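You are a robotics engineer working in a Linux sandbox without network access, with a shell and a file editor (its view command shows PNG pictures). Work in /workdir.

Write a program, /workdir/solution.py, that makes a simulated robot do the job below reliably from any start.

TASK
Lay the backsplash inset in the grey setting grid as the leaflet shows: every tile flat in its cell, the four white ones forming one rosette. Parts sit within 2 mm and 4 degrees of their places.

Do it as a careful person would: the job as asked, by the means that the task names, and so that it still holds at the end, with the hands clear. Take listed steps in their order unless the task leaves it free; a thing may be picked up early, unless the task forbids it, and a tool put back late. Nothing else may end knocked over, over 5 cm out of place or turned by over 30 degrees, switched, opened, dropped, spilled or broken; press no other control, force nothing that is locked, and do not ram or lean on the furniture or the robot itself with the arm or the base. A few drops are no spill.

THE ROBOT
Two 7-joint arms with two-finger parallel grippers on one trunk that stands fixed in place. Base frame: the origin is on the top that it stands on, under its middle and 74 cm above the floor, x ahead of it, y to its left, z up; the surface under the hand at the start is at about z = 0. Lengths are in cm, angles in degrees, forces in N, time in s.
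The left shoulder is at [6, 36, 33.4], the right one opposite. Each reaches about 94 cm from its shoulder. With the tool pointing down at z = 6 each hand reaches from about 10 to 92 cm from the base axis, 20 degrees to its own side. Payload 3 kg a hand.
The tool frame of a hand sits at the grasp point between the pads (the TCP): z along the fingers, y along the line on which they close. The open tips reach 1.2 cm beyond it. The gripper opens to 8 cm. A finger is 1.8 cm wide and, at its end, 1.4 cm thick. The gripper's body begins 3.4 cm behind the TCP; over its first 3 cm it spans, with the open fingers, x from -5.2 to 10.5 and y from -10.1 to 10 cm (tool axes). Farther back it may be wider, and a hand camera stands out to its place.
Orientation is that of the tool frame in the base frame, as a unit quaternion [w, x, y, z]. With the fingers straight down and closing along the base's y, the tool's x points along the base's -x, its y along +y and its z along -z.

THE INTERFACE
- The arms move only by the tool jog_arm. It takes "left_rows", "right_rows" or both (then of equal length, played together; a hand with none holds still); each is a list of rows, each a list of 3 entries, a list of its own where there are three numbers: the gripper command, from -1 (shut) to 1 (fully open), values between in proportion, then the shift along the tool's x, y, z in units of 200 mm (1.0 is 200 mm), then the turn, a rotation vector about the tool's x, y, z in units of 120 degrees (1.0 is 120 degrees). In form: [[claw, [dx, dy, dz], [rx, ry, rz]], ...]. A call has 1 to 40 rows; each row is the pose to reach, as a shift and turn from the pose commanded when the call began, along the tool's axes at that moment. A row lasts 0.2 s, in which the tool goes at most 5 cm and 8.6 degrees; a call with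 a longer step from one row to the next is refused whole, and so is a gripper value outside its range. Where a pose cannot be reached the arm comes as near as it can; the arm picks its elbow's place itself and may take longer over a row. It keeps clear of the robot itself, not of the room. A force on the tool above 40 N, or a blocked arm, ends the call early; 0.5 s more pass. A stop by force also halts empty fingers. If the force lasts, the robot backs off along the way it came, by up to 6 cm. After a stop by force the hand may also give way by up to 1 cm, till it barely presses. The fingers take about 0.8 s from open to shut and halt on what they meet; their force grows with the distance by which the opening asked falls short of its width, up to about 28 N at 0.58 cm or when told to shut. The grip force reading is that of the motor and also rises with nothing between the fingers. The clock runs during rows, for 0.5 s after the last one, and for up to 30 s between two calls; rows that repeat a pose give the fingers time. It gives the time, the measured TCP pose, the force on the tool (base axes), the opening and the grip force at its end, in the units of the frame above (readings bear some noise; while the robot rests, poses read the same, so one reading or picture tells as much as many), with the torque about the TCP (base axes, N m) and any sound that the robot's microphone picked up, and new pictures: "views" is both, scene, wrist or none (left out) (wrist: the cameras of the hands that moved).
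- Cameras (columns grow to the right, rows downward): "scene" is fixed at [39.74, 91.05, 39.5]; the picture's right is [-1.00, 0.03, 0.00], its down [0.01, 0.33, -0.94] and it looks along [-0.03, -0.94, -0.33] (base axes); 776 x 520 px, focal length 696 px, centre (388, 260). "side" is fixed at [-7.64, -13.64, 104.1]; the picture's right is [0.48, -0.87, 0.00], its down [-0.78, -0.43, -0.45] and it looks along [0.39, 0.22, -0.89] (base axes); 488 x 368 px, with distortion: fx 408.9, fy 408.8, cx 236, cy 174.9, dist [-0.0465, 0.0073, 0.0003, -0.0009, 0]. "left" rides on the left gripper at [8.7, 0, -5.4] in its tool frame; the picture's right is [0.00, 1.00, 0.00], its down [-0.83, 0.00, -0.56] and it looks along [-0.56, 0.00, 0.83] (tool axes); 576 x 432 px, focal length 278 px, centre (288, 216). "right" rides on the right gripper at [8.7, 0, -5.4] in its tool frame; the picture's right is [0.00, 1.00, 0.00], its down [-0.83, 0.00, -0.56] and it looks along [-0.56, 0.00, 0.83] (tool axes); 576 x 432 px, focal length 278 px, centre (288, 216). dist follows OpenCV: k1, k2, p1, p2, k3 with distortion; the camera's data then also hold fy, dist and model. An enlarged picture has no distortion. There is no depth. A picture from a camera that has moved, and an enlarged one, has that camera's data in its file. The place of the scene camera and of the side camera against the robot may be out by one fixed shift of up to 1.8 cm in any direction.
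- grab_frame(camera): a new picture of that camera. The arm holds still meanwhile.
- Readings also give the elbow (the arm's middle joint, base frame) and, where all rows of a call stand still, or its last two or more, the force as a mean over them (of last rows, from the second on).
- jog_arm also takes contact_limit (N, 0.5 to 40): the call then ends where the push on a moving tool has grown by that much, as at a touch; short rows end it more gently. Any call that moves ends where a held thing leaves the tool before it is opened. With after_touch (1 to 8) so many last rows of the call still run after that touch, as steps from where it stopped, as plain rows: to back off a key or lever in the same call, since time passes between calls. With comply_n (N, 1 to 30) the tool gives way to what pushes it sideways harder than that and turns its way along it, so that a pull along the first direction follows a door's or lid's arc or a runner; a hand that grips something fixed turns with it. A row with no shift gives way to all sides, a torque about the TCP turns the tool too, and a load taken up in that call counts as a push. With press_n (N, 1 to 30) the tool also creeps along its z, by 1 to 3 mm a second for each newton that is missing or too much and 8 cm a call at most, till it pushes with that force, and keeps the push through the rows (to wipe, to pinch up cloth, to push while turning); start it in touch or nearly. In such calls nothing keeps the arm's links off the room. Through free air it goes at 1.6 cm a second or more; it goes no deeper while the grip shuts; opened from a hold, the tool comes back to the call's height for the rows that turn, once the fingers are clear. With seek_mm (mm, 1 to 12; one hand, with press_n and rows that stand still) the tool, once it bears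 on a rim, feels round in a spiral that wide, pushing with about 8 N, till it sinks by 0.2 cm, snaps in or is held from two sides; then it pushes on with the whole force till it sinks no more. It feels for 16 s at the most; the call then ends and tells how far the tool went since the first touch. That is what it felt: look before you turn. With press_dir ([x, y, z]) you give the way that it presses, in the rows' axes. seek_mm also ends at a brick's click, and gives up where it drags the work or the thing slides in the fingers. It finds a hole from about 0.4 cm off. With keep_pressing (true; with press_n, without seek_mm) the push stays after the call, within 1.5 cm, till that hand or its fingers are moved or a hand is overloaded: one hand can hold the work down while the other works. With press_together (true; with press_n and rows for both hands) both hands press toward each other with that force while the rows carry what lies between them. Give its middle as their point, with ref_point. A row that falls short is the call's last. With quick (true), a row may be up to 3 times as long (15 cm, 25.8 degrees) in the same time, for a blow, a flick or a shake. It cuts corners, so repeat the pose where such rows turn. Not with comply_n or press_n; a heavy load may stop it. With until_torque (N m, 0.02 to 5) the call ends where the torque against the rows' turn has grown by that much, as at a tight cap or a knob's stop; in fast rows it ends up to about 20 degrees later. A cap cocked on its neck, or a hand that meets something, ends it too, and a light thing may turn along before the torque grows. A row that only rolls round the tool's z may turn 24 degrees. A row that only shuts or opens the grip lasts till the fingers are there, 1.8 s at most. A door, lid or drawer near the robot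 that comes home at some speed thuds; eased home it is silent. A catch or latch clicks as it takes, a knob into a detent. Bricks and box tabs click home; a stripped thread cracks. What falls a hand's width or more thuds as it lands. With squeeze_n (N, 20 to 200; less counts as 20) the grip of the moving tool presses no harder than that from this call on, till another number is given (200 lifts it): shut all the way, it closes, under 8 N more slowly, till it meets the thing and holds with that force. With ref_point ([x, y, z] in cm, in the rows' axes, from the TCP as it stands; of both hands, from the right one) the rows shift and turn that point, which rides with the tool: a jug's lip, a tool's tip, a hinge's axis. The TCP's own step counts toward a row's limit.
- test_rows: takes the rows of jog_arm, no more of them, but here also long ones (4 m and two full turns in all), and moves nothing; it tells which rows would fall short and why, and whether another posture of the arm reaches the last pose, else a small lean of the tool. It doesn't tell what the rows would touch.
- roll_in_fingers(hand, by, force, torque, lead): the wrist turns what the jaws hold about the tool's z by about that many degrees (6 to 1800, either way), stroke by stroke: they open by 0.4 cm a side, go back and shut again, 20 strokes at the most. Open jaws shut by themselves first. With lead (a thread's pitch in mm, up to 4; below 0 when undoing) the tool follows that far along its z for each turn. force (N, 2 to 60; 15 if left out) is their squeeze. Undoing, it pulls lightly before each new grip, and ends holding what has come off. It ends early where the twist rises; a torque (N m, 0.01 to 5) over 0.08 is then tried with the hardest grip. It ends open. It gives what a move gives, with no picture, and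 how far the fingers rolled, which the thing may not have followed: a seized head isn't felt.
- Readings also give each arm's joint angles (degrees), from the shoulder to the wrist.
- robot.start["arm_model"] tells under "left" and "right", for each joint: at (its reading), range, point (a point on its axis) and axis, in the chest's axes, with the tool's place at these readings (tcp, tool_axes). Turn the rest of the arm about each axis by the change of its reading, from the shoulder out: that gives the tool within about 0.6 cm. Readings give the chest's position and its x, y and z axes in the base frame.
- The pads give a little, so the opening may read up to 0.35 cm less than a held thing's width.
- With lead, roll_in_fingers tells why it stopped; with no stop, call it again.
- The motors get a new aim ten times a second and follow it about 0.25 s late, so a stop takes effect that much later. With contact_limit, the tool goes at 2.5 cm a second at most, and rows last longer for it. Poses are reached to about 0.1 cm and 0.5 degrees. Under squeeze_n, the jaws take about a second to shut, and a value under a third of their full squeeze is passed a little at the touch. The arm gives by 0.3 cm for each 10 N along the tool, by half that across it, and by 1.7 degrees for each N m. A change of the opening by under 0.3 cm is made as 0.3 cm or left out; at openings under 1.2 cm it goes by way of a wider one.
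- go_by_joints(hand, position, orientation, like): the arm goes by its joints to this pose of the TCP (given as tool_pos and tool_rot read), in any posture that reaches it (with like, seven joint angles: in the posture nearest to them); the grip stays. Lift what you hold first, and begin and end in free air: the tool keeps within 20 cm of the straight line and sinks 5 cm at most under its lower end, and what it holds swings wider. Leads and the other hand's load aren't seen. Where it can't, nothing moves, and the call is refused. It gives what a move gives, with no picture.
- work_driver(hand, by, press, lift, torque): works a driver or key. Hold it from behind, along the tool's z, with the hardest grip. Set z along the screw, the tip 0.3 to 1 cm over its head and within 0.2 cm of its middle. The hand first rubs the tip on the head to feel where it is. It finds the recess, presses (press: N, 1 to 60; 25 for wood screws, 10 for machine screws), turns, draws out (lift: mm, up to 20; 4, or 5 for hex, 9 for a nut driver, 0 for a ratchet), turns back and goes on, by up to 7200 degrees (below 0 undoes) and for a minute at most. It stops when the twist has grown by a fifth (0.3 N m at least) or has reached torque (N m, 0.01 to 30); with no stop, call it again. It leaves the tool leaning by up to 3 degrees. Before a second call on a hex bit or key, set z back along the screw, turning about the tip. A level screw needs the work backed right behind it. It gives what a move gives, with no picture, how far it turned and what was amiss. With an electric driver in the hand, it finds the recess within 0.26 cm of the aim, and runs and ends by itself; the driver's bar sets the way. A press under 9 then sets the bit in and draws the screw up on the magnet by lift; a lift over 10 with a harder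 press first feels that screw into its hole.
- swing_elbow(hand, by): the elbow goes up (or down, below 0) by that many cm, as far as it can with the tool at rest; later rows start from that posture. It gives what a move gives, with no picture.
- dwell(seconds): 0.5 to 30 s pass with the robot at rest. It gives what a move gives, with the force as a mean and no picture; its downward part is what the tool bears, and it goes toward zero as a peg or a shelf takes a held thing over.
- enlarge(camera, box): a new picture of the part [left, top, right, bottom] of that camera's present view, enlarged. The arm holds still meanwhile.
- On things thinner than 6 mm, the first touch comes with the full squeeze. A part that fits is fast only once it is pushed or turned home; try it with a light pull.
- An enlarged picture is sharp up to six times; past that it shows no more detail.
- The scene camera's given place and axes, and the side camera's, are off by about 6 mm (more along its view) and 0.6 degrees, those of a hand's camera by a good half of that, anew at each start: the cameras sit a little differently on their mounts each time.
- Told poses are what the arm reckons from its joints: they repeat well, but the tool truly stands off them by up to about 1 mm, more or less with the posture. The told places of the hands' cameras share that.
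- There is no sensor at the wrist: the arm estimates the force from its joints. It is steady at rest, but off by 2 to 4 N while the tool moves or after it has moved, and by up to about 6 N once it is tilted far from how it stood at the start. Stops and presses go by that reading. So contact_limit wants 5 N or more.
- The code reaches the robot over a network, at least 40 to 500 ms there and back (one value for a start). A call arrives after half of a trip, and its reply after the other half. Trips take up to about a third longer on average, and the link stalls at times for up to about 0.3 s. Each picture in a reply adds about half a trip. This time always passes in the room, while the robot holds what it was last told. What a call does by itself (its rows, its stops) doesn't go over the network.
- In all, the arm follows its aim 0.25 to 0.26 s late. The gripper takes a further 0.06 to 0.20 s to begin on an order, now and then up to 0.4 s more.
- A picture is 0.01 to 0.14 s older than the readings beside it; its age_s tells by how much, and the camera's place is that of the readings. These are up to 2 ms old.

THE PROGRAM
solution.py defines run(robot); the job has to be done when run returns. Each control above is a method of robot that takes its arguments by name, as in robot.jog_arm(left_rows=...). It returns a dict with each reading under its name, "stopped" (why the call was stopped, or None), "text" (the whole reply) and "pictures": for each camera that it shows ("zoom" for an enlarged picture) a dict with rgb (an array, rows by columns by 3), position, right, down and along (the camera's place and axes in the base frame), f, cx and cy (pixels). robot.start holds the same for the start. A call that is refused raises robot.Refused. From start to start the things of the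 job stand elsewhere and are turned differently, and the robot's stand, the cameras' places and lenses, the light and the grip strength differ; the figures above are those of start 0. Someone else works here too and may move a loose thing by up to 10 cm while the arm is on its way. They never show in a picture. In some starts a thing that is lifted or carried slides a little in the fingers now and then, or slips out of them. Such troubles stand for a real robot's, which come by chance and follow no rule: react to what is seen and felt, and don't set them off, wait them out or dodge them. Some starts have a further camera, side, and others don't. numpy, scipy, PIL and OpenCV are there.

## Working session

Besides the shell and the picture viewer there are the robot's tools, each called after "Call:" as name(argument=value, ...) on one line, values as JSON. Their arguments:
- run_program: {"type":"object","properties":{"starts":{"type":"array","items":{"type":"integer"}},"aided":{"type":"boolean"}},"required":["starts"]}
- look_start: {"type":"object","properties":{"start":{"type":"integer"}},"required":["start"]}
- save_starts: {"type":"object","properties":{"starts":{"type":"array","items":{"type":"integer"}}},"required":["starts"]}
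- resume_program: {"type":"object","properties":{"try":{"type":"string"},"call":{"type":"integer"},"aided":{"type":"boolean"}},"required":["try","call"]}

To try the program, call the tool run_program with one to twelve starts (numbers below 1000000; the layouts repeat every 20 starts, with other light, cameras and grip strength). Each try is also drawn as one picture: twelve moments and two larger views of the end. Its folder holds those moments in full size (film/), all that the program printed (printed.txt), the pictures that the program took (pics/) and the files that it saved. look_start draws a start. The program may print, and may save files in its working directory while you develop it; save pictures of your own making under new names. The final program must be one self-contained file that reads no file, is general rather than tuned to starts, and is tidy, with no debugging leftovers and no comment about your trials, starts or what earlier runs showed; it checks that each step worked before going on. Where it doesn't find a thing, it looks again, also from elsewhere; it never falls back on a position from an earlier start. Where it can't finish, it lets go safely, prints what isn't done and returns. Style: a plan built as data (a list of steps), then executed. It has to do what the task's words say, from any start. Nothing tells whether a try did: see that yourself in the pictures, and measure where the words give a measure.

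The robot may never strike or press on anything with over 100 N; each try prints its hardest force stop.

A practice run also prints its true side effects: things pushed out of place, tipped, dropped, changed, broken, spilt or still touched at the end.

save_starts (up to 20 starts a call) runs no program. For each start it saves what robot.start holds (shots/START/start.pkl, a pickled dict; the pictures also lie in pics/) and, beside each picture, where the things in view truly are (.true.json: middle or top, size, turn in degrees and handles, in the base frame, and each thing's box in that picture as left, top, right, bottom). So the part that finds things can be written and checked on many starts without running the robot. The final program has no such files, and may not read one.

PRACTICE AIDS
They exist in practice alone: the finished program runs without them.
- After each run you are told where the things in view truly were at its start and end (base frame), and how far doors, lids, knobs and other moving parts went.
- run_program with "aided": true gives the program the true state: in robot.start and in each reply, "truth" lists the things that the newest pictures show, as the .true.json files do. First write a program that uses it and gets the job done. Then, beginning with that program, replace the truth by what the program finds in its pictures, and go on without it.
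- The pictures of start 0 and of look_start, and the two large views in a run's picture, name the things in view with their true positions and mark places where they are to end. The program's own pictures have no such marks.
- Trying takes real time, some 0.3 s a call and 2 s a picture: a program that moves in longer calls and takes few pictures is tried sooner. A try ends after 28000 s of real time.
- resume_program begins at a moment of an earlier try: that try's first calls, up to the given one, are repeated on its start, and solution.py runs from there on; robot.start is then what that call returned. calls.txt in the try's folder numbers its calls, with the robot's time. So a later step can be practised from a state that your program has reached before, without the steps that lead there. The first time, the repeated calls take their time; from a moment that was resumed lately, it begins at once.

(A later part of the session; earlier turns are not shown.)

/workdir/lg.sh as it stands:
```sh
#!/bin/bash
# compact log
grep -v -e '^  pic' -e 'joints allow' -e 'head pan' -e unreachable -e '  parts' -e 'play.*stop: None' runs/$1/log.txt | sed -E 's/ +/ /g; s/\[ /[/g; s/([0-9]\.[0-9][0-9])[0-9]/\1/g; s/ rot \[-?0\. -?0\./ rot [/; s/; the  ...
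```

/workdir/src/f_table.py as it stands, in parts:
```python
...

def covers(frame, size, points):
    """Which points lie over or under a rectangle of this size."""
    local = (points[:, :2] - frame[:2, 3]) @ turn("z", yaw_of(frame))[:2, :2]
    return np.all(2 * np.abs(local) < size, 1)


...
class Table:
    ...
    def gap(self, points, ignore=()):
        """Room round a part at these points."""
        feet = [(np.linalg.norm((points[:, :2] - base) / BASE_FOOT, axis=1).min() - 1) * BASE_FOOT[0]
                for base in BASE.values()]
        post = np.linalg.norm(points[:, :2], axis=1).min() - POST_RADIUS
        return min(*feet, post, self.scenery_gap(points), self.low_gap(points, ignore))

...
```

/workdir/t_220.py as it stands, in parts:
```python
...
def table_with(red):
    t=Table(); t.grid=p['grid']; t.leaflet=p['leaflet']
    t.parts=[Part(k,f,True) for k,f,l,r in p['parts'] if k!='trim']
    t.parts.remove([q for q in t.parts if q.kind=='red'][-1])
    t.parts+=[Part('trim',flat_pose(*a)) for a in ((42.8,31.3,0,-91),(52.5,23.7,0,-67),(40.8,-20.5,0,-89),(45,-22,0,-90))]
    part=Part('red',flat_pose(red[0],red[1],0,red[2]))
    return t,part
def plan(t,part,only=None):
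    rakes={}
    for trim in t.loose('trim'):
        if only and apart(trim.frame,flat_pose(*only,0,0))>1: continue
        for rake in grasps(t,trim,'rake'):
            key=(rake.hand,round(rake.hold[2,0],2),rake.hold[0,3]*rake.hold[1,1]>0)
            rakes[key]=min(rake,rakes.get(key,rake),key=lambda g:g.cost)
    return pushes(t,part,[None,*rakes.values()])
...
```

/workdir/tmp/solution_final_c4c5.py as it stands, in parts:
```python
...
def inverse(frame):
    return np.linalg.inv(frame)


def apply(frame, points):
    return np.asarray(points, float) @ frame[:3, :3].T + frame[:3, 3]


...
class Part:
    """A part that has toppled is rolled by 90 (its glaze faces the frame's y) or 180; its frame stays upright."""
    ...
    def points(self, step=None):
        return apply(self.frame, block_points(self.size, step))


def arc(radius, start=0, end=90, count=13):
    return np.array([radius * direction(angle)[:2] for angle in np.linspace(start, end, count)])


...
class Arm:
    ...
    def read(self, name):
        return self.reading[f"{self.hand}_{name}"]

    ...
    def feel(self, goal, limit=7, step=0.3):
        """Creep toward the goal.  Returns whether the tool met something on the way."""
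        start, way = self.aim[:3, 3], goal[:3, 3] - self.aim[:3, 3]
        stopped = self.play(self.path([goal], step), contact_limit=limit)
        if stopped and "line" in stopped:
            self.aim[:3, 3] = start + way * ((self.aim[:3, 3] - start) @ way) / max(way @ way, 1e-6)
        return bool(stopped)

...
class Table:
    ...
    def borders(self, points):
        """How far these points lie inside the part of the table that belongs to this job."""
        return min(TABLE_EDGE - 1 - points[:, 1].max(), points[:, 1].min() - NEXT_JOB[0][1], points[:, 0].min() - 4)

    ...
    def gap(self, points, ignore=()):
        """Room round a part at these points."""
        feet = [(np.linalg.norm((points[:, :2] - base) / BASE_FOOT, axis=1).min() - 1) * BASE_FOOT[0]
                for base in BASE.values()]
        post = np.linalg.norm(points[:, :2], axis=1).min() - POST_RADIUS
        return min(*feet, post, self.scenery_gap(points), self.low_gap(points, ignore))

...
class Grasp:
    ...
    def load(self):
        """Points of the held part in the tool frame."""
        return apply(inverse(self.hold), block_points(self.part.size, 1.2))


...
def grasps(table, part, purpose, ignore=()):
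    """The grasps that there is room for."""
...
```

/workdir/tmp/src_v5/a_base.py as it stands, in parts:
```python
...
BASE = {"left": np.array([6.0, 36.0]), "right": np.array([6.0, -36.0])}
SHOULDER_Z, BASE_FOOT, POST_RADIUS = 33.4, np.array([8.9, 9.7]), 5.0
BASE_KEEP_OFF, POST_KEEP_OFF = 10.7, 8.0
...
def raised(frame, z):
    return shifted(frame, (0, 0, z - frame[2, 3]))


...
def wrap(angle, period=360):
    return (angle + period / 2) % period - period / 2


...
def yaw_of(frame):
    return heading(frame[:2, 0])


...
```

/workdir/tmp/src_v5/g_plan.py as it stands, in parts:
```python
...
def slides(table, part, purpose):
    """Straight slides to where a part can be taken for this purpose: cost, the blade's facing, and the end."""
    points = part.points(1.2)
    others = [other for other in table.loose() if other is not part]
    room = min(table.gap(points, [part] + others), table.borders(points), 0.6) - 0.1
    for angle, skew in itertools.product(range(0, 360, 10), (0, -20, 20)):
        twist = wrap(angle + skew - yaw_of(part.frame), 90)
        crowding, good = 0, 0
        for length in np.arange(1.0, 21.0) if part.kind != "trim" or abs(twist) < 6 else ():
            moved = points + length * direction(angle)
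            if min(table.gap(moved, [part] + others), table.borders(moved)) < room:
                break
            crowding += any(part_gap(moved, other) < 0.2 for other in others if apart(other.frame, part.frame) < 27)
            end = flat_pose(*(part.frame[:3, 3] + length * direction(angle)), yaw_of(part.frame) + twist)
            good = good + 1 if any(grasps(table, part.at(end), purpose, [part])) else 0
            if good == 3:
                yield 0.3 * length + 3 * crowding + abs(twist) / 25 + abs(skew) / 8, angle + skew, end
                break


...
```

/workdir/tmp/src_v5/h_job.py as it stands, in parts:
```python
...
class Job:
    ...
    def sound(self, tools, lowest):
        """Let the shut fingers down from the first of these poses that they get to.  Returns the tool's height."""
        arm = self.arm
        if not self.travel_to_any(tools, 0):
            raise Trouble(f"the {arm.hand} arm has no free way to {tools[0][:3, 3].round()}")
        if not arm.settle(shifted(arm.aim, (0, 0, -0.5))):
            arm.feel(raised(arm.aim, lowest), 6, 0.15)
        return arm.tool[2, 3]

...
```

```bash
cd /workdir && nproc && python3 - <<'EOF'
import re
def sub(f,a,b):
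    s=open(f).read(); assert a in s,(f,a); open(f,'w').write(s.replace(a,b))
sub('src/a_base.py','SHOULDER_Z, BASE_FOOT, POST_RADIUS = 33.4, np.array([8.9, 9.7]), 5.0','SHOULDER_Z, BASE_RADIUS, BASE_FLANGE, POST_RADIUS = 33.4, 7.4, (0.9, 9.6), 5.0')
sub('src/f_table.py','''def covers(frame''','''def base_gap(points, base):
    """Room to an arm's foot, which is round in front and has the corner of a flange at each side."""
    normals = arc(1, 0, 100, 11)
    local = np.c_[points[:, 0] - base[0], np.abs(points[:, 1] - base[1])]
    return (local @ normals.T - np.maximum(normals @ BASE_FLANGE, BASE_RADIUS)).max(1).min()


def covers(frame''')
sub('src/f_table.py','''        feet = [(np.linalg.norm((points[:, :2] - base) / BASE_FOOT, axis=1).min() - 1) * BASE_FOOT[0]
                for base in BASE.values()]
''','''        feet = [base_gap(points, base) for base in BASE.values()]
''')
sub('src/g_plan.py','''    """Straight slides to where a part can be taken for this purpose: cost, the blade's facing, and the end."""''','''    """Straight slides to where a part can be taken for this purpose: cost, heading and end.

    Glaze has so little grip that a part goes square to whatever pushes it, and turns to lie flush with it.
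    """''')
sub('src/g_plan.py','''    for angle, skew in itertools.product(range(0, 360, 10), (0, -20, 20)):
        twist = wrap(angle + skew - yaw_of(part.frame), 90)''','''    for angle in range(0, 360, 5):
        twist = wrap(angle - yaw_of(part.frame), 90)''')
sub('src/g_plan.py','''yield 0.3 * length + 3 * crowding + abs(twist) / 25 + abs(skew) / 8, angle + skew, end''','''yield 0.3 * length + 3 * crowding + abs(twist) / 25, angle, end''')
EOF
grep -n "def arc" -A2 src/*.py; python3 t_220.py
```

```text
2
src/c_parts.py:34:def arc(radius, start=0, end=90, count=13):
src/c_parts.py-35-    return np.array([radius * direction(angle)[:2] for angle in np.linspace(start, end, count)])
src/c_parts.py-36-
(17.1, 38.7, -94) has_room True gap 2.5455549918854263
 slides [(np.float64(2.1), 355, [24.1, 38.1]), (np.float64(2.3), 0, [24.1, 38.7]), (np.float64(2.6), 350, [25.0, 37.3]), (np.float64(2.8), 345, [24.8, 36.6]), (np.float64(3.0), 340, [24.6, 36.0]), (np.float64(3.2), 335, [24.4, 35.3]), (np.float64(3.7), 330, [24.9, 34.2]), (np.float64(3.9), 325, [24.5, 33.5]), (np.float64(4.4), 320, [24.8, 32.3]), (np.float64(4.6), 315, [24.2, 31.6]), (np.float64(5.1), 310, [24.2, 30.3]), (np.float64(5.2), 305, [24.0, 28.9])]
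right rake tip [13.47 40.86  0.4 ] -> [16.57 23.27  0.4 ] points -170 move -80 overlap 3.2 end [20.05 21.96] -80 tool [26.59 42.85  2.81] [29.69 25.27  2.81]
right rake tip [13.68 41.08  0.4 ] -> [15.32 22.38  0.4 ] points -175 move -85 overlap 3.2 end [18.67 20.77] -85 tool [26.92 41.93  2.81] [28.56 23.22  2.81]
right rake tip [13.28 40.6   0.4 ] -> [17.66 24.25  0.4 ] points -165 move -75 overlap 3.1 end [21.24 23.25] -75 tool [25.98 43.68  3.73] [30.36 27.33  3.73]
right rake tip [13.47 40.86  0.4 ] -> [16.57 23.27  0.4 ] points -170 move -80 overlap 3.1 end [20.05 21.96] -80 tool [26.39 42.81  3.73] [29.49 25.23  3.73]
left rake tip [13.11 40.32  0.25] -> [18.57 25.3   0.25] points -160 move -70 overlap 3.2 end [22.23 24.6 ] -70 tool [26.13 45.06  2.94] [31.59 30.03  2.94]
2.7784464359283447
(14.2, 29.3, 45) has_room True gap 1.8882208894681458
 slides [(np.float64(2.4), 315, [19.9, 23.6]), (np.float64(2.6), 310, [19.3, 23.2]), (np.float64(2.6), 320, [20.3, 24.2]), (np.float64(2.8), 305, [18.8, 22.7]), (np.float64(2.8), 325, [20.8, 24.7]), (np.float64(3.0), 300, [18.2, 22.4]), (np.float64(3.0), 330, [21.1, 25.3]), (np.float64(3.2), 335, [21.5, 25.9]), (np.float64(3.4), 340, [21.7, 26.6]), (np.float64(3.5), 295, [18.0, 21.1]), (np.float64(3.7), 290, [17.3, 20.8]), (np.float64(3.9), 285, [16.5, 20.6])]
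right rake tip [11.19 28.9   0.25] -> [22.49 36.81  0.25] points 125 move 35 overlap 1.4 end [24.85 36.76] 35 tool [18.68 18.21  3.62] [29.98 26.12  3.62]
right rake tip [11.31 28.7   0.25] -> [22.57 38.15  0.25] points 130 move 40 overlap 1.4 end [24.92 38.3 ] 40 tool [19.7  18.7   3.62] [30.96 28.15  3.62]
right rake tip [13.61 32.5   0.25] -> [10.23 19.91  0.25] points 165 move -105 overlap 1.4 end [11.09 17.71] 75 tool [26.22 29.12  3.62] [22.85 16.53  3.62]
right rake tip [13.87 32.5   0.25] -> [ 9.09 19.35  0.25] points 160 move -110 overlap 1.4 end [ 9.75 17.08] 70 tool [26.15 28.03  3.62] [21.36 14.88  3.62]
right rake tip [11.48 28.49  0.25] -> [22.78 36.4   0.25] points 125 move 35 overlap 0.9 end [24.85 36.76] 35 tool [18.97 17.8   3.62] [30.27 25.71  3.62]
4.773748874664307
(10, 26.5, -172) has_room True gap 0.2624763132488157
 slides [(np.float64(2.5), 280, [11.4, 18.6]), (np.float64(2.7), 285, [12.1, 18.8]), (np.float64(2.8), 275, [10.8, 17.5]), (np.float64(2.9), 290, [12.7, 19.0]), (np.float64(3.0), 270, [10.0, 17.5]), (np.float64(3.1), 295, [13.4, 19.2]), (np.float64(3.2), 265, [9.2, 17.5]), (np.float64(3.3), 300, [14.0, 19.6]), (np.float64(3.4), 260, [8.4, 17.6]), (np.float64(3.5), 305, [14.6, 19.9]), (np.float64(3.6), 255, [7.7, 17.8]), (np.float64(3.9), 0, [22.0, 26.5])]
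right rake tip [ 7.1  25.57  0.25] -> [22.67 36.47  0.25] points 125 move 35 overlap 0.9 end [24.74 36.82] -145 tool [14.59 14.87  3.62] [30.16 25.78  3.62]
right rake tip [ 7.16 25.29  0.25] -> [22.52 38.18  0.25] points 130 move 40 overlap 0.9 end [24.55 38.71] -140 tool [15.55 15.29  3.62] [30.91 28.18  3.62]
right rake tip [ 7.1  25.57  0.25] -> [22.67 36.47  0.25] points 125 move 35 overlap 0.9 end [24.74 36.82] -145 tool [14.76 14.62  3.76] [30.33 25.53  3.76]
right rake tip [ 7.1  25.57  0.4 ] -> [22.67 36.47  0.4 ] points 125 move 35 overlap 0.8 end [24.74 36.82] -145 tool [14.33 14.68  3.73] [29.91 25.59  3.73]
right rake tip [ 7.1  25.57  0.4 ] -> [22.67 36.47  0.4 ] points 125 move 35 overlap 0.8 end [24.74 36.82] -145 tool [14.85 15.05  3.73] [30.42 25.95  3.73]
7.569166898727417
```

```bash
cd /workdir && cat > t_map.py <<'EOF'
import os; os.environ['OMP_NUM_THREADS']='1'; os.environ['OPENBLAS_NUM_THREADS']='1'
import sys
exec(open('t_220.py').read().split("if __name__")[0])
seed,limit=int(sys.argv[1]),float(sys.argv[2]); rng=np.random.default_rng(seed); t00=time.time(); out=[]
while time.time()-t00<limit:
    kind=rng.choice(['red','red','rosette','blue']); side=rng.choice([1,-1]) if kind!='red' else 1
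    x,y,yaw=rng.uniform(6,22),rng.uniform(20,40)*side,rng.uniform(0,180)
    t,part=table_with((x,y,yaw)); part=Part(str(kind),part.frame)
    pts=part.points(1.2); g=t.gap(pts)
    if g<0.0 or t.borders(pts)<0: continue
    t.parts.append(part)
    if any(grasps(t,part,'shift')): continue
    t0=time.time(); q=next(plan(t,part),None)
    ov=None
    if q and q.rake:
        a=q.start@inverse(q.rake.hold); s=np.sign(-q.rake.hold[0,3]); ov=(apply(a,(s*8.6,0,0))-part.frame[:3,3])@(a[:3,0]*s)
    out.append((str(kind),x,y,yaw,g,q is not None,ov,time.time()-t0))
pickle.dump(out,open(f'tmp/map{seed}.pkl','wb'))
EOF
(python3 t_map.py 1 520 & python3 t_map.py 2 520; wait); cat > tmp/plotmap.py <<'EOF'
import pickle,glob,cv2,numpy as np
R=sum((pickle.load(open(f,'rb')) for f in glob.glob('tmp/map?.pkl')),[])
print(len(R),'ok',sum(r[5] for r in R),'max time',max(r[7] for r in R))
for r in sorted(R,key=lambda r:r[4]):
    if not r[5]: print(r[0],np.round(r[1:5],1))
print('overlaps',np.unique(np.round([r[6] for r in R if r[6]],0),return_counts=True))
EOF
python3 tmp/plotmap.py
```

```text
335 ok 321 max time 13.361441612243652
rosette [ 1.750e+01 -3.420e+01  1.399e+02  1.000e-01]
red [1.200e+01 2.890e+01 1.013e+02 1.000e-01]
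blue [ 1.740e+01 -3.540e+01  1.555e+02  1.000e-01]
red [1.340e+01 3.150e+01 1.522e+02 1.000e-01]
blue [11.9 28.8 38.2  0.1]
blue [ 16.  -33.9 160.4   0.2]
rosette [ 11.8 -27.2  43.7   0.3]
rosette [ 18.1 -34.1 159.3   0.4]
red [12.1 29.2 52.   0.4]
blue [ 16.3 -34.4 150.4   0.4]
blue [ 16.5 -34.5 119.1   0.5]
blue [ 10.8 -27.4 130.3   0.6]
rosette [ 18.1 -33.8  81.4   1. ]
blue [ 17.4 -33.5 129.5   1.5]
overlaps (array([1., 2., 3.]), array([173,  79,  69]))
```

```bash
cd /workdir && python3 - <<'EOF'
def sub(f,a,b):
    s=open(f).read(); assert a in s,(f,a); open(f,'w').write(s.replace(a,b))
sub('src/f_table.py','''    """Room to an arm's foot, which is round in front and has the corner of a flange at each side."""
    normals = arc(1, 0, 100, 11)
    local = np.c_[points[:, 0] - base[0], np.abs(points[:, 1] - base[1])]
    return (local @ normals.T - np.maximum(normals @ BASE_FLANGE, BASE_RADIUS)).max(1).min()
''','''    """Room to an arm's foot: it is round in front and has a flange at each side, and over it the arm spreads out."""
    normals = arc(1, 0, 100, 11)
    local = np.c_[points[:, 0] - base[0], np.abs(points[:, 1] - base[1])]
    level = (local @ normals.T - np.maximum(normals @ BASE_FLANGE, BASE_RADIUS)).max(1)
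    return (level - 0.4 * np.maximum(points[:, 2] - BASE_TOP, 0)).min()
''')
sub('src/a_base.py','SHOULDER_Z, BASE_RADIUS, BASE_FLANGE, POST_RADIUS = 33.4, 7.4, (0.9, 9.6), 5.0','BASE_RADIUS, BASE_FLANGE, BASE_TOP = 7.4, (0.9, 9.6), 14.0\nSHOULDER_Z, POST_RADIUS = 33.4, 5.0')
sub('src/h_job.py','arm.feel(raised(arm.aim, lowest), 6, 0.15)','arm.feel(raised(arm.aim, lowest), 6, 0.1)')
EOF
grep -n "BASE_FOOT" src/*.py hooks.py; ./build.sh hooks.py
```

```text
1853 solution.py
```

Call:
run_program(starts=[220,36,14,17,30,26,11,22])

```text
start 220: the program ran to its end; ended at 1071 s after 583 calls; force stops 0; side effects: none; picture: runs/052_start220/film.png
truly, at the start (base frame, cm): rosette tile middle [13.4, 12.2, 0.5], turned 34.0 degrees; blue border tile middle [21.7, -12.2, 0.5], turned -1.0 degrees; yellow border tile middle [12.0, -11.2, 0.5], turned 27.0 degrees; red corner tile middle [17.1, 38.7, 0.5], turned -94.0 degrees; green pencil trim middle [42.8, 31.3, 0.8], turned -91.0 degrees; rosette tile middle [10.8, 23.6, 0.5], turned -86.0 degrees; blue border tile middle [24.4, -23.9, 0.5], turned -23.0 degrees; yellow border tile middle [14.8, -26.0, 0.5], turned 19.0 degrees; red corner tile middle [20.8, 23.6, 0.5], turned -77.0 degrees; green pencil trim middle [52.5, 23.7, 0.8], turned -67.0 degrees; rosette tile middle [29.6, 22.3, 0.5], turned 157.0 degrees; blue border tile middle [33.3, -18.1, 0.5], turned -1.0 degrees; yellow border tile middle [29.0, -12.0, 0.5], turned 13.0 degrees; red corner tile middle [38.4, 30.1, 0.5], turned -67.0 degrees; green pencil trim middle [40.8, -20.5, 0.8], turned -89.0 degrees; rosette tile middle [22.7, 30.6, 0.5], turned -106.0 degrees
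truly, at the end (base frame, cm): rosette tile middle [31.6, 6.4, 2.0], turned -180.0 degrees; blue border tile middle [27.7, 6.4, 2.0], turned -91.0 degrees; yellow border tile middle [27.7, 1.2, 2.0], turned 91.0 degrees; red corner tile middle [40.7, -2.7, 2.0], turned -90.0 degrees; green pencil trim middle [33.3, 12.6, 2.3], turned 0.0 degrees; rosette tile middle [36.8, 1.2, 2.0], turned 0.0 degrees; blue border tile middle [31.6, -2.7, 2.0], turned 0.0 degrees; yellow border tile middle [36.8, -2.7, 2.0], turned 0.0 degrees; red corner tile middle [27.6, 10.3, 2.0], turned -90.0 degrees; green pencil trim middle [25.4, 3.0, 2.3], turned -90.0 degrees; rosette tile middle [36.8, 6.4, 2.0], turned 90.0 degrees; blue border tile middle [40.8, 1.3, 2.0], turned 90.0 degrees; yellow border tile middle [40.8, 6.4, 2.0], turned 90.0 degrees; red corner tile middle [27.7, -2.7, 2.0], turned 0.0 degrees; green pencil trim middle [43.0, 4.7, 2.3], turned -90.0 degrees; rosette tile middle [31.6, 1.3, 2.0], turned -90.0 degrees
While trying to lay rosette 4: the right arm stopped: stopped in row 14 (right hand): the held thing left the tool; the commanded pose is now the measured one.
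The inset is laid.

start 36: the program ran to its end; ended at 870 s after 624 calls; force stops 0; side effects: none; picture: runs/052_start36/film.png
truly, at the start (base frame, cm): rosette tile middle [18.8, 19.1, 0.5], turned 18.0 degrees; blue border tile middle [14.3, -0.3, 0.5], turned -29.0 degrees; yellow border tile middle [25.6, -12.0, 0.5], turned -14.0 degrees; red corner tile middle [9.4, 24.8, 0.5], turned -56.0 degrees; green pencil trim middle [42.6, 29.4, 0.8], turned -89.0 degrees; rosette tile middle [17.4, 30.6, 0.5], turned -77.0 degrees; blue border tile middle [23.9, -21.2, 0.5], turned 26.0 degrees; yellow border tile middle [17.0, -25.9, 0.5], turned -38.0 degrees; red corner tile middle [35.6, 32.3, 0.5], turned -83.0 degrees; green pencil trim middle [47.6, 26.7, 0.8], turned -90.0 degrees; rosette tile middle [31.0, 22.9, 0.5], turned 174.0 degrees; blue border tile middle [32.9, -18.3, 0.5], turned 2.0 degrees; yellow border tile middle [32.6, -12.1, 0.5], turned -14.0 degrees; red corner tile middle [27.1, 38.2, 0.5], turned -108.0 degrees; green pencil trim middle [40.3, -22.3, 0.8], turned -80.0 degrees; rosette tile middle [26.0, 29.9, 0.5], turned -77.0 degrees
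truly, at the end (base frame, cm): rosette tile middle [31.6, 1.3, 2.0], turned -90.0 degrees; blue border tile middle [31.6, -2.7, 2.0], turned 1.0 degrees; yellow border tile middle [40.7, 6.4, 2.0], turned 90.0 degrees; red corner tile middle [40.8, -2.7, 2.0], turned -180.0 degrees; green pencil trim middle [25.5, 2.9, 2.3], turned -90.0 degrees; rosette tile middle [36.8, 1.2, 2.0], turned 0.0 degrees; blue border tile middle [36.7, 10.4, 2.0], turned 0.0 degrees; yellow border tile middle [36.7, -2.8, 2.0], turned 0.0 degrees; red corner tile middle [27.7, 10.3, 2.0], turned -90.0 degrees; green pencil trim middle [35.0, -5.0, 2.3], turned 180.0 degrees; rosette tile middle [36.8, 6.4, 2.0], turned 90.0 degrees; blue border tile middle [40.7, 1.2, 2.0], turned 90.0 degrees; yellow border tile middle [31.7, 10.3, 2.0], turned 0.0 degrees; red corner tile middle [27.7, -2.8, 2.0], turned -180.0 degrees; green pencil trim middle [33.3, 12.6, 2.3], turned 0.0 degrees; rosette tile middle [31.6, 6.4, 2.0], turned 180.0 degrees
While trying to lay rosette 3: the rosette part has slid in the fingers.
While trying to lay rosette 3: the right arm stopped: stopped in row 11 (right hand): the held thing left the tool; the commanded pose is now the measured one.
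While trying to lay rosette 3: the right arm stopped: stopped in row 6 (right hand): the held thing left the tool; the commanded pose is now the measured one.
The inset is laid.

start 14: the program ran to its end; ended at 1718 s after 917 calls; force stops 0; side effects: none; picture: runs/052_start14/film.png
truly, at the start (base frame, cm): rosette tile middle [17.4, 22.0, 0.5], turned 22.0 degrees; blue border tile middle [15.9, 0.5, 0.5], turned 4.0 degrees; yellow border tile middle [16.7, -8.2, 0.5], turned -26.0 degrees; red corner tile middle [25.6, 30.2, 0.5], turned -86.0 degrees; green pencil trim middle [42.5, 28.8, 0.8], turned -94.0 degrees; rosette tile middle [17.3, 31.3, 0.5], turned -87.0 degrees; blue border tile middle [25.4, -21.2, 0.5], turned 7.0 degrees; yellow border tile middle [16.6, -24.2, 0.5], turned 34.0 degrees; red corner tile middle [37.5, 29.9, 0.5], turned -109.0 degrees; green pencil trim middle [48.4, 29.6, 0.8], turned -90.0 degrees; rosette tile middle [25.0, 22.2, 0.5], turned 166.0 degrees; blue border tile middle [35.2, -17.5, 0.5], turned -17.0 degrees; yellow border tile middle [32.0, -12.7, 0.5], turned -2.0 degrees; red corner tile middle [31.2, 29.6, 0.5], turned -101.0 degrees; green pencil trim middle [41.4, -19.5, 0.8], turned -97.0 degrees; rosette tile middle [32.1, 22.3, 0.5], turned -94.0 degrees
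truly, at the end (base frame, cm): rosette tile middle [31.7, 1.2, 2.0], turned -90.0 degrees; blue border tile middle [31.6, -2.7, 2.0], turned -1.0 degrees; yellow border tile middle [27.7, 1.2, 2.0], turned 90.0 degrees; red corner tile middle [40.8, -2.7, 2.0], turned 180.0 degrees; green pencil trim middle [25.4, 2.9, 2.3], turned -90.0 degrees; rosette tile middle [36.7, 1.3, 2.0], turned 0.0 degrees; blue border tile middle [36.8, 10.3, 2.0], turned 0.0 degrees; yellow border tile middle [36.7, -2.7, 2.0], turned 0.0 degrees; red corner tile middle [27.6, -2.7, 2.0], turned -90.0 degrees; green pencil trim middle [35.1, -5.0, 2.3], turned -180.0 degrees; rosette tile middle [36.8, 6.4, 2.0], turned 90.0 degrees; blue border tile middle [40.8, 1.3, 2.0], turned 90.0 degrees; yellow border tile middle [31.6, 10.3, 2.0], turned 0.0 degrees; red corner tile middle [27.7, 10.3, 2.0], turned -90.0 degrees; green pencil trim middle [43.0, 4.7, 2.3], turned -90.0 degrees; rosette tile middle [31.6, 6.3, 2.0], turned 180.0 degrees
While trying to lay rosette 4: the fingers met something on the way to the trim part.
While trying to lay rosette 4: the right arm fell short of its aim.
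While trying to lay rosette 4: the right arm fell short of its aim.
While trying to lay rosette 4: the right arm fell short of its aim.
While trying to lay rosette 4: the right arm fell short of its aim.
While trying to lay rosette 4: the right arm fell short of its aim.
While trying to lay rosette 4: the trim part is not where it was seen.
While trying to lay rosette 4: the right arm fell short of its aim.
While trying to lay rosette 4: the trim part is not where it was seen.
While trying to lay rosette 4: the right arm fell short of its aim.
While trying to lay rosette 4: the trim part is not where it was seen.
While trying to lay rosette 4: the right arm stopped: stopped in row 4 (right hand): the held thing left the tool; the commanded pose is now the measured one.
While trying to lay rosette 4: the right arm fell short of its aim.
While trying to lay rosette 4: the right arm fell short of its aim.
The inset is laid.

start 17: the program ran to its end; ended at 2327 s after 1227 calls; force stops 0; side effects: none; picture: runs/052_start17/film.png
truly, at the start (base frame, cm): rosette tile middle [17.3, 13.6, 0.5], turned -2.0 degrees; blue border tile middle [17.6, -5.8, 0.5], turned 18.0 degrees; yellow border tile middle [14.2, -15.9, 0.5], turned 11.0 degrees; red corner tile middle [17.6, 37.6, 0.5], turned -123.0 degrees; green pencil trim middle [43.9, 28.8, 0.8], turned -90.0 degrees; rosette tile middle [21.6, 27.0, 0.5], turned -109.0 degrees; blue border tile middle [25.1, -15.5, 0.5], turned 14.0 degrees; yellow border tile middle [15.4, -27.5, 0.5], turned -35.0 degrees; red corner tile middle [28.2, 32.3, 0.5], turned -59.0 degrees; green pencil trim middle [52.2, 31.4, 0.8], turned -98.0 degrees; rosette tile middle [32.8, 20.7, 0.5],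 turned 179.0 degrees; blue border tile middle [33.2, -17.7, 0.5], turned 2.0 degrees; yellow border tile middle [33.3, -12.5, 0.5], turned -16.0 degrees; red corner tile middle [26.9, 38.6, 0.5], turned -85.0 degrees; green pencil trim middle [40.5, -19.8, 0.8], turned -84.0 degrees; rosette tile middle [36.4, 30.6, 0.5], turned -71.0 degrees
truly, at the end (base frame, cm): rosette tile middle [36.8, 6.3, 2.0], turned 90.0 degrees; blue border tile middle [31.6, -2.7, 2.0], turned -1.0 degrees; yellow border tile middle [40.7, 6.3, 2.0], turned 90.0 degrees; red corner tile middle [40.7, -2.7, 2.0], turned -90.0 degrees; green pencil trim middle [42.9, 4.7, 2.3], turned -90.0 degrees; rosette tile middle [36.8, 1.3, 2.0], turned 0.0 degrees; blue border tile middle [36.7, 10.3, 2.0], turned 1.0 degrees; yellow border tile middle [36.7, -2.7, 2.0], turned 0.0 degrees; red corner tile middle [27.6, 10.4, 2.0], turned -91.0 degrees; green pencil trim middle [33.3, 12.6, 2.3], turned 0.0 degrees; rosette tile middle [31.7, 6.4, 2.0], turned 180.0 degrees; blue border tile middle [40.7, 1.2, 2.0], turned 90.0 degrees; yellow border tile middle [31.7, 10.4, 2.0], turned 0.0 degrees; red corner tile middle [27.7, -2.7, 2.0], turned -180.0 degrees; green pencil trim middle [40.5, -21.1, 0.8], turned -84.0 degrees; rosette tile middle [31.6, 1.2, 2.0], turned -90.0 degrees
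While trying to lay blue 2: the fingers closed to 0.0 cm on the blue part.
While trying to lay red 4: the right arm fell short of its aim.
While trying to lay red 4: the right arm fell short of its aim.
While trying to lay red 4: the right arm fell short of its aim.
While trying to lay red 4: the right arm stopped: stopped in row 6 (right hand): the held thing left the tool; the commanded pose is now the measured one.
While trying to lay red 4: the trim part is not where it was seen.
Not done: lay trim 3, lay trim 4, look the inset over

start 30: the program ran to its end; ended at 833 s after 571 calls; force stops 0; side effects: none; picture: runs/052_start30/film.png
truly, at the start (base frame, cm): rosette tile middle [12.1, 12.9, 0.5], turned -9.0 degrees; blue border tile middle [24.5, -12.0, 0.5], turned 14.0 degrees; yellow border tile middle [16.1, -5.7, 0.5], turned 8.0 degrees; red corner tile middle [17.2, 37.9, 0.5], turned -100.0 degrees; green pencil trim middle [42.4, 30.3, 0.8], turned -91.0 degrees; rosette tile middle [19.3, 30.4, 0.5], turned -107.0 degrees; blue border tile middle [19.2, -19.4, 0.5], turned 6.0 degrees; yellow border tile middle [19.6, -24.7, 0.5], turned 25.0 degrees; red corner tile middle [27.7, 35.1, 0.5], turned -93.0 degrees; green pencil trim middle [47.6, 27.1, 0.8], turned -85.0 degrees; rosette tile middle [24.5, 22.0, 0.5], turned 158.0 degrees; blue border tile middle [30.9, -17.0, 0.5], turned 4.0 degrees; yellow border tile middle [33.5, -12.4, 0.5], turned 6.0 degrees; red corner tile middle [37.9, 38.2, 0.5], turned -106.0 degrees; green pencil trim middle [41.4, -25.0, 0.8], turned -93.0 degrees; rosette tile middle [34.0, 30.1, 0.5], turned -121.0 degrees
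truly, at the end (base frame, cm): rosette tile middle [31.7, 1.2, 2.0], turned -90.0 degrees; blue border tile middle [36.8, 10.4, 2.0], turned 0.0 degrees; yellow border tile middle [27.7, 1.2, 2.0], turned 90.0 degrees; red corner tile middle [40.7, -2.7, 2.0], turned -90.0 degrees; green pencil trim middle [33.3, 12.6, 2.3], turned 0.0 degrees; rosette tile middle [36.8, 1.2, 2.0], turned 0.0 degrees; blue border tile middle [27.7, 6.4, 2.0], turned -91.0 degrees; yellow border tile middle [40.8, 6.4, 2.0], turned 90.0 degrees; red corner tile middle [27.7, -2.7, 2.0], turned -90.0 degrees; green pencil trim middle [25.4, 2.9, 2.3], turned -90.0 degrees; rosette tile middle [36.8, 6.4, 2.0], turned 90.0 degrees; blue border tile middle [40.8, 1.2, 2.0], turned 90.0 degrees; yellow border tile middle [36.8, -2.7, 2.0], turned 0.0 degrees; red corner tile middle [40.7, 10.3, 2.0], turned 179.0 degrees; green pencil trim middle [43.0, 4.7, 2.3], turned -90.0 degrees; rosette tile middle [31.6, 6.4, 2.0], turned -180.0 degrees
The inset is laid.

start 26: the program ran to its end; ended at 906 s after 314 calls; force stops 0; side effects: none; picture: runs/052_start26/film.png
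truly, at the start (base frame, cm): rosette tile middle [16.9, 19.3, 0.5], turned 6.0 degrees; blue border tile middle [19.7, -11.0, 0.5], turned 32.0 degrees; yellow border tile middle [17.1, -19.5, 0.5], turned 8.0 degrees; red corner tile middle [19.8, 37.2, 0.5], turned -97.0 degrees; green pencil trim middle [43.6, 26.3, 0.8], turned -83.0 degrees; rosette tile middle [17.6, 30.5, 0.5], turned -73.0 degrees; blue border tile middle [10.0, -16.8, 0.5], turned -23.0 degrees; yellow border tile middle [18.0, -29.8, 0.5], turned -21.0 degrees; red corner tile middle [28.1, 36.6, 0.5], turned -88.0 degrees; green pencil trim middle [48.5, 25.2, 0.8], turned -90.0 degrees; rosette tile middle [25.8, 22.0, 0.5], turned -164.0 degrees; blue border tile middle [30.6, -17.3, 0.5], turned -14.0 degrees; yellow border tile middle [27.2, -12.5, 0.5], turned -1.0 degrees; red corner tile middle [36.1, 38.3, 0.5], turned -71.0 degrees; green pencil trim middle [39.5, -19.5, 0.8], turned -98.0 degrees; rosette tile middle [31.0, 30.8, 0.5], turned -105.0 degrees
truly, at the end (base frame, cm): rosette tile middle [28.8, 2.7, 2.8], turned -76.0 degrees; blue border tile middle [19.7, -11.0, 0.5], turned 32.0 degrees; yellow border tile middle [17.1, -19.5, 0.5], turned 8.0 degrees; red corner tile middle [19.8, 37.2, 0.5], turned -97.0 degrees; green pencil trim middle [43.6, 26.3, 0.8], turned -83.0 degrees; rosette tile middle [17.6, 30.5, 0.5], turned -73.0 degrees; blue border tile middle [10.0, -16.8, 0.5], turned -23.0 degrees; yellow border tile middle [18.0, -29.8, 0.5], turned -21.0 degrees; red corner tile middle [28.1, 36.6, 0.5], turned -88.0 degrees; green pencil trim middle [48.5, 25.2, 0.8], turned -90.0 degrees; rosette tile middle [36.8, 6.4, 2.0], turned 90.0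 degrees; blue border tile middle [30.6, -17.3, 0.5], turned -14.0 degrees; yellow border tile middle [27.2, -12.5, 0.5], turned -1.0 degrees; red corner tile middle [36.1, 38.3, 0.5], turned -71.0 degrees; green pencil trim middle [39.5, -19.5, 0.8], turned -98.0 degrees; rosette tile middle [31.6, 6.4, 2.0], turned 180.0 degrees
While trying to lay rosette 3: the right arm stopped: stopped in row 9 (right hand): the held thing left the tool; the commanded pose is now the measured one.
While trying to lay rosette 3: the right arm stopped: stopped in row 9 (right hand): the held thing left the tool; the commanded pose is now the measured one.
Not done: lay rosette 3, lay rosette 4, lay blue 1, lay blue 2, lay blue 3, lay blue 4, lay yellow 1, lay yellow 2, lay yellow 3, lay yellow 4, lay red 1, lay red 2, lay red 3, lay red 4, lay trim 1, lay trim 2, lay trim 3, lay trim 4, look the inset over

start 11: the program ran to its end; ended at 1137 s after 720 calls; force stops 0; side effects: none; picture: runs/052_start11/film.png
truly, at the start (base frame, cm): rosette tile middle [19.8, 17.9, 0.5], turned 31.0 degrees; blue border tile middle [17.4, -10.6, 0.5], turned -20.0 degrees; yellow border tile middle [24.8, -18.6, 0.5], turned -8.0 degrees; red corner tile middle [10.5, 24.5, 0.5], turned -112.0 degrees; green pencil trim middle [43.8, 27.1, 0.8], turned -88.0 degrees; rosette tile middle [16.7, 29.1, 0.5], turned -108.0 degrees; blue border tile middle [12.6, -17.0, 0.5], turned 29.0 degrees; yellow border tile middle [22.5, -27.9, 0.5], turned 10.0 degrees; red corner tile middle [31.7, 31.0, 0.5], turned -90.0 degrees; green pencil trim middle [47.2, 26.4, 0.8], turned -90.0 degrees; rosette tile middle [31.8, 21.5, 0.5], turned -158.0 degrees; blue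 border tile middle [32.5, -18.8, 0.5], turned 2.0 degrees; yellow border tile middle [29.9, -11.0, 0.5], turned 3.0 degrees; red corner tile middle [40.8, 39.0, 0.5], turned -94.0 degrees; green pencil trim middle [38.6, -22.3, 0.8], turned -96.0 degrees; rosette tile middle [24.0, 30.6, 0.5], turned -95.0 degrees
truly, at the end (base frame, cm): rosette tile middle [36.8, 6.4, 2.0], turned 90.0 degrees; blue border tile middle [40.8, 1.2, 2.0], turned -90.0 degrees; yellow border tile middle [31.7, 10.3, 2.0], turned 0.0 degrees; red corner tile middle [40.7, -2.7, 2.0], turned 180.0 degrees; green pencil trim middle [25.4, 2.9, 2.3], turned -90.0 degrees; rosette tile middle [36.7, 1.2, 2.0], turned 0.0 degrees; blue border tile middle [36.8, 10.3, 2.0], turned 0.0 degrees; yellow border tile middle [40.7, 6.3, 2.0], turned 90.0 degrees; red corner tile middle [27.7, -2.7, 2.0], turned -90.0 degrees; green pencil trim middle [35.1, -5.0, 2.3], turned -180.0 degrees; rosette tile middle [31.7, 6.4, 2.0], turned -180.0 degrees; blue border tile middle [27.7, 6.3, 2.0], turned 90.0 degrees; yellow border tile middle [36.8, -2.8, 2.0], turned 0.0 degrees; red corner tile middle [40.7, 10.3, 2.0], turned -180.0 degrees; green pencil trim middle [33.3, 12.6, 2.3], turned 0.0 degrees; rosette tile middle [31.6, 1.2, 2.0], turned -90.0 degrees
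While trying to lay blue 1: the fingers closed to 0.0 cm on the blue part.
The inset is laid.

start 22: the program ran to its end; ended at 1038 s after 646 calls; force stops 0; side effects: none; picture: runs/052_start22/film.png
truly, at the start (base frame, cm): rosette tile middle [15.9, 10.6, 0.5], turned -27.0 degrees; blue border tile middle [17.9, -7.3, 0.5], turned 8.0 degrees; yellow border tile middle [22.1, -17.7, 0.5], turned -5.0 degrees; red corner tile middle [16.7, 35.8, 0.5], turned -106.0 degrees; green pencil trim middle [42.6, 28.3, 0.8], turned -91.0 degrees; rosette tile middle [22.7, 21.3, 0.5], turned -65.0 degrees; blue border tile middle [14.5, -20.1, 0.5], turned 35.0 degrees; yellow border tile middle [20.1, -31.6, 0.5], turned -36.0 degrees; red corner tile middle [23.8, 32.5, 0.5], turned -67.0 degrees; green pencil trim middle [54.7, 27.4, 0.8], turned -112.0 degrees; rosette tile middle [31.9, 21.6, 0.5], turned 173.0 degrees; blue border tile middle [33.6, -18.9, 0.5], turned 10.0 degrees; yellow border tile middle [31.8, -13.0, 0.5], turned 20.0 degrees; red corner tile middle [28.3, 32.0, 0.5], turned -80.0 degrees; green pencil trim middle [40.4, -20.2, 0.8], turned -84.0 degrees; rosette tile middle [35.5, 30.6, 0.5], turned -97.0 degrees
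truly, at the end (base frame, cm): rosette tile middle [36.8, 6.4, 2.0], turned 90.0 degrees; blue border tile middle [27.6, 6.4, 2.0], turned -90.0 degrees; yellow border tile middle [27.6, 1.2, 2.0], turned 90.0 degrees; red corner tile middle [40.7, -2.8, 2.0], turned -90.0 degrees; green pencil trim middle [33.3, 12.6, 2.3], turned 0.0 degrees; rosette tile middle [36.8, 1.3, 2.0], turned 0.0 degrees; blue border tile middle [31.6, -2.7, 2.0], turned 0.0 degrees; yellow border tile middle [36.7, -2.7, 2.0], turned 0.0 degrees; red corner tile middle [27.7, -2.7, 2.0], turned 180.0 degrees; green pencil trim middle [25.4, 3.0, 2.3], turned -90.0 degrees; rosette tile middle [31.7, 1.2, 2.0], turned -90.0 degrees; blue border tile middle [40.7, 1.3, 2.0], turned 90.0 degrees; yellow border tile middle [40.7, 6.3, 2.0], turned 91.0 degrees; red corner tile middle [27.6, 10.3, 2.0], turned 180.0 degrees; green pencil trim middle [43.0, 4.7, 2.3], turned -90.0 degrees; rosette tile middle [31.6, 6.4, 2.0], turned 180.0 degrees
While trying to lay rosette 1: the rosette part is not where it was seen.
While trying to lay rosette 2: the right arm stopped: stopped in row 1 (right hand): the held thing left the tool; the commanded pose is now the measured one.
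The inset is laid.
```

```bash
cd /workdir
python3 t_rakes.py | grep ^052; ./lg.sh 052_start14 200 | awk '/lay rosette 3/{f=1} f' | grep -v "^ fit\|astray\|assume" | head -60
```

```text
052_start11 red [10.5 24.6] plan [ 7.7 17. ] got [10.5 24.6] move -110 went -5 miss 8.1  -20.0
052_start11 red [10.5 24.6] plan [ 7.8 17. ] got [10.5 24.6] move -110 went 161 miss 8.0  -20.0
052_start11 red [10.5 24.6] plan [ 7.8 17. ] got [10.5 24.6] move -110 went 178 miss 8.0  -20.0
052_start11 red [10.5 24.6] plan [ 7.8 17. ] got [10.5 24.6] move -110 went 159 miss 8.0  160.0
052_start11 red [10.5 24.6] plan [ 7.7 17. ] got [10.5 24.6] move -110 went 37 miss 8.1  160.0
052_start11 red [10.5 24.6] plan [22.9 24.6] got [22.5 24.6] move 0 went 0 miss 0.4  90.0
052_start14 rosette [17.2 31.4] plan [16.  18.2] got [17.2 31.4] move -95 went -13 miss 13.3  -5.0
052_start14 rosette [17.2 31.4] plan [16.1 18.1] got [17.2 31.4] move -95 went 135 miss 13.3  -5.0
052_start14 rosette [17.2 31.4] plan [16.1 18.1] got [17.2 31.4] move -95 went 136 miss 13.3  -5.0
052_start14 rosette [17.2 31.4] plan [16.1 18.1] got [17.2 31.4] move -95 went 177 miss 13.3  -5.0
052_start14 rosette [17.2 31.4] plan [16.  18.1] got [17.2 31.4] move -95 went 100 miss 13.3  -5.0
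052_start14 rosette [17.2 31.4] plan [16.1 18.1] got [17.2 31.4] move -95 went 159 miss 13.3  -5.0
052_start14 rosette [17.2 31.4] plan [16.  18.1] got [17.2 31.4] move -95 went 166 miss 13.3  -5.0
052_start14 rosette [17.2 31.4] plan [16.1 18.1] got [17.2 31.4] move -95 went 153 miss 13.3  -5.0
052_start14 rosette [17.2 31.4] plan [16.1 18.1] got [17.2 31.4] move -95 went 153 miss 13.3  175.0
052_start14 rosette [17.2 31.4] plan [14.7 17.1] got [17.2 31.4] move -100 went 149 miss 14.5  170.0
052_start14 rosette [17.2 31.4] plan [16.1 18.2] got [17.2 31.4] move -95 went -165 miss 13.3  -5.0
052_start14 rosette [17.2 31.4] plan [ 7.8 15. ] got [ 7.8 16. ] move -120 went -121 miss 1.0  -30.0
052_start17 red [17.6 37.6] plan [22.5 24. ] got [17.6 37.5] move -70 went -75 miss 14.4  20.0
052_start17 red [17.6 37.5] plan [22.5 23.9] got [17.5 37.5] move -70 went -150 miss 14.5  20.0
052_start17 red [17.5 37.5] plan [22.5 23.9] got [17.5 37.5] move -70 went -155 miss 14.5  20.0
052_start17 red [17.5 37.5] plan [22.5 23.9] got [17.5 37.5] move -70 went -150 miss 14.5  20.0
052_start17 red [17.5 37.5] plan [22.5 23.9] got [17.5 37.5] move -70 went -150 miss 14.5  20.0
052_start17 red [17.5 37.5] plan [24.2 29.7] got [17.6 37.6] move -50 went 43 miss 10.3  -140.0
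052_start17 red [17.6 37.6] plan [15.9 18.2] got [16.2 18.5] move -95 went -94 miss 0.4  -5.0
052_start22 red [16.7 35.8] plan [18.  20.5] got [16.7 35.8] move -85 went 67 miss 15.4  5.0
052_start22 red [16.7 35.8] plan [18.  20.5] got [16.7 35.8] move -85 went -21 miss 15.3  5.0
052_start22 red [16.7 35.8] plan [16.7 19.5] got [16.7 19.8] move -90 went -90 miss 0.3  180.0
052_start220 red [17.2 38.8] plan [20.2 21.8] got [20.9 21.7] move -80 went -78 miss 0.7  10.0
052_start30 red [17.1 37.8] plan [20.  21.8] got [20.8 21.6] move -80 went -77 miss 0.8  10.0
052_start36 red [ 9.4 24.8] plan [25.9 34.3] got [26.1 34.3] move 30 went 30 miss 0.2  -60.0
226s lay rosette 3
226s shift rosette [17.15 31.41 0.00]
226s slide rosette [17.15 31.41 0.00]
226s pick right trim [41.47 -19.41 -0.00] yaw 83 hold [-4.8 0. 1.52] tilt 0 w 1.4 op 2.7
 play t=237.2 settle goal [40.79 -24.18 1.57] at [40.81 -24.21 2.84] F [-0.3, -1.3, 1.1] op 2.7 q [-41, 28, 44, 152, -71, 20, -13] stop: stopped in row 5 (right hand): the force on the tool changed by
 TROUBLE in pick: the fingers met something on the way to the trim part
 TROUBLE in slide: the fingers met something on the way to the trim part
 TROUBLE in lay: the fingers met something on the way to the trim part
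237s recover
241s look_round [40.81 -24.21 2.84]
241s search [40.81 -24.21 2.84]
250s lay rosette 3
250s shift rosette [17.15 31.41 0.00]
250s slide rosette [17.15 31.41 0.00]
250s pick right trim [43.00 -24.83 -0.00] yaw 83 hold [-4.8 0. 1.52] tilt 0 w 1.4 op 2.7
266s stroke [27.32 34.53 3.62] yaw -5.0 tilt 172.0 [26.11 20.68 3.62] yaw -5.0 tilt 172.0
 MISS right goal [27.32 34.53 6.62] by [0.45 -0.08 0.06] 0.8 deg F [22.7, -2.0, 4.8] op 1.73 q [38, 71, 58, 75, -70, 68, -71]
 TROUBLE in stroke: the right arm fell short of its aim
 TROUBLE in slide: the right arm fell short of its aim
 TROUBLE in lay: the right arm fell short of its aim
273s recover
275s set_aside
283s put [42.99 -24.84 0.1 ] yaw 83.2 tilt 0.0
293s look_round [27.78 34.45 6.69]
293s search [27.78 34.45 6.69]
306s lay rosette 3
306s shift rosette [17.22 31.37 0.00]
306s slide rosette [17.22 31.37 0.00]
306s pick right trim [48.98 -18.74 -0.00] yaw 91 hold [-4.8 0. 1.52] tilt 0 w 1.4 op 2.7
325s stroke [27.39 34.50 3.62] yaw -5.0 tilt 172.0 [26.18 20.65 3.62] yaw -5.0 tilt 172.0
 play t=334.5 stroke goal [27.39 34.50 3.62] at [26.41 34.53 4.64] F [2.8, -5.1, 0.4] op 2.11 q [39, 72, 56, 75, -68, 66, -72] stop: stopped in row 8 (right hand): the force on the tool changed by as 
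 MISS right goal [27.39 34.50 8.64 ] by [0.08 0.13 0.15 ] 1.1 deg F [-0.6, 0.3, 0.7] op 1.35 q [38, 68, 56, 76, -66, 68, -71]
 TROUBLE in stroke: the right arm fell short of its aim
 TROUBLE in slide: the right arm fell short of its aim
 TROUBLE in lay: the right arm fell short of its aim
338s recover
340s set_aside
348s put [49.01 -18.78 0.1 ] yaw 90.9 tilt 0.0
357s look_round [27.48 34.64 8.79]
357s search [27.48 34.64 8.79]
369s lay rosette 3
369s shift rosette [17.23 31.37 0.00]
369s slide rosette [17.23 31.37 0.00]
369s pick right trim [42.47 28.84 -0.00] yaw 86 hold [-4.8 0. 1.52] tilt 0 w 1.4 op 2.7
384s stroke [27.4 34.49 3.62] yaw -5.0 tilt 172.0 [26.18 20.64 3.62] yaw -5.0 tilt 172.0
 MISS right goal [27.4 34.49 6.62] by [0.21 -0.07 -0.08] 0.5 deg F [21.7, -0.9, 2.9] op 1.53 q [40, 68, 52, 75, -64, 66, -72]
 TROUBLE in stroke: the right arm fell short of its aim
 TROUBLE in slide: the right arm fell short of its aim
 TROUBLE in lay: the right arm fell short of its aim
389s recover
391s set_aside
397s put [42.41 28.83 0.1 ] yaw 86.2 tilt 0.0
406s look_round [27.61 34.42 6.54]
406s search [27.61 34.42 6.54]
416s lay rosette 3
416s shift rosette [17.21 31.39 0.00]
416s slide rosette [17.21 31.39 0.00]
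416s pick right trim [49.01 -18.78 0. ] yaw 91 hold [-5.11 0. 1.61] tilt 15 w 1.4 op 2.7
433s stroke [27.68 34.50 3.76] yaw -5.0 tilt 173.0 [26.47 20.65 3.76] yaw -5.0 tilt 173.0
 MISS right goal [27.68 34.50 6.76] by [0.39 -0.06 -0.04] 0.5 deg F [19.3, -5.5, 3.6] op 1.47 q [35, 74, 59, 72, -56, 66, -81]
```

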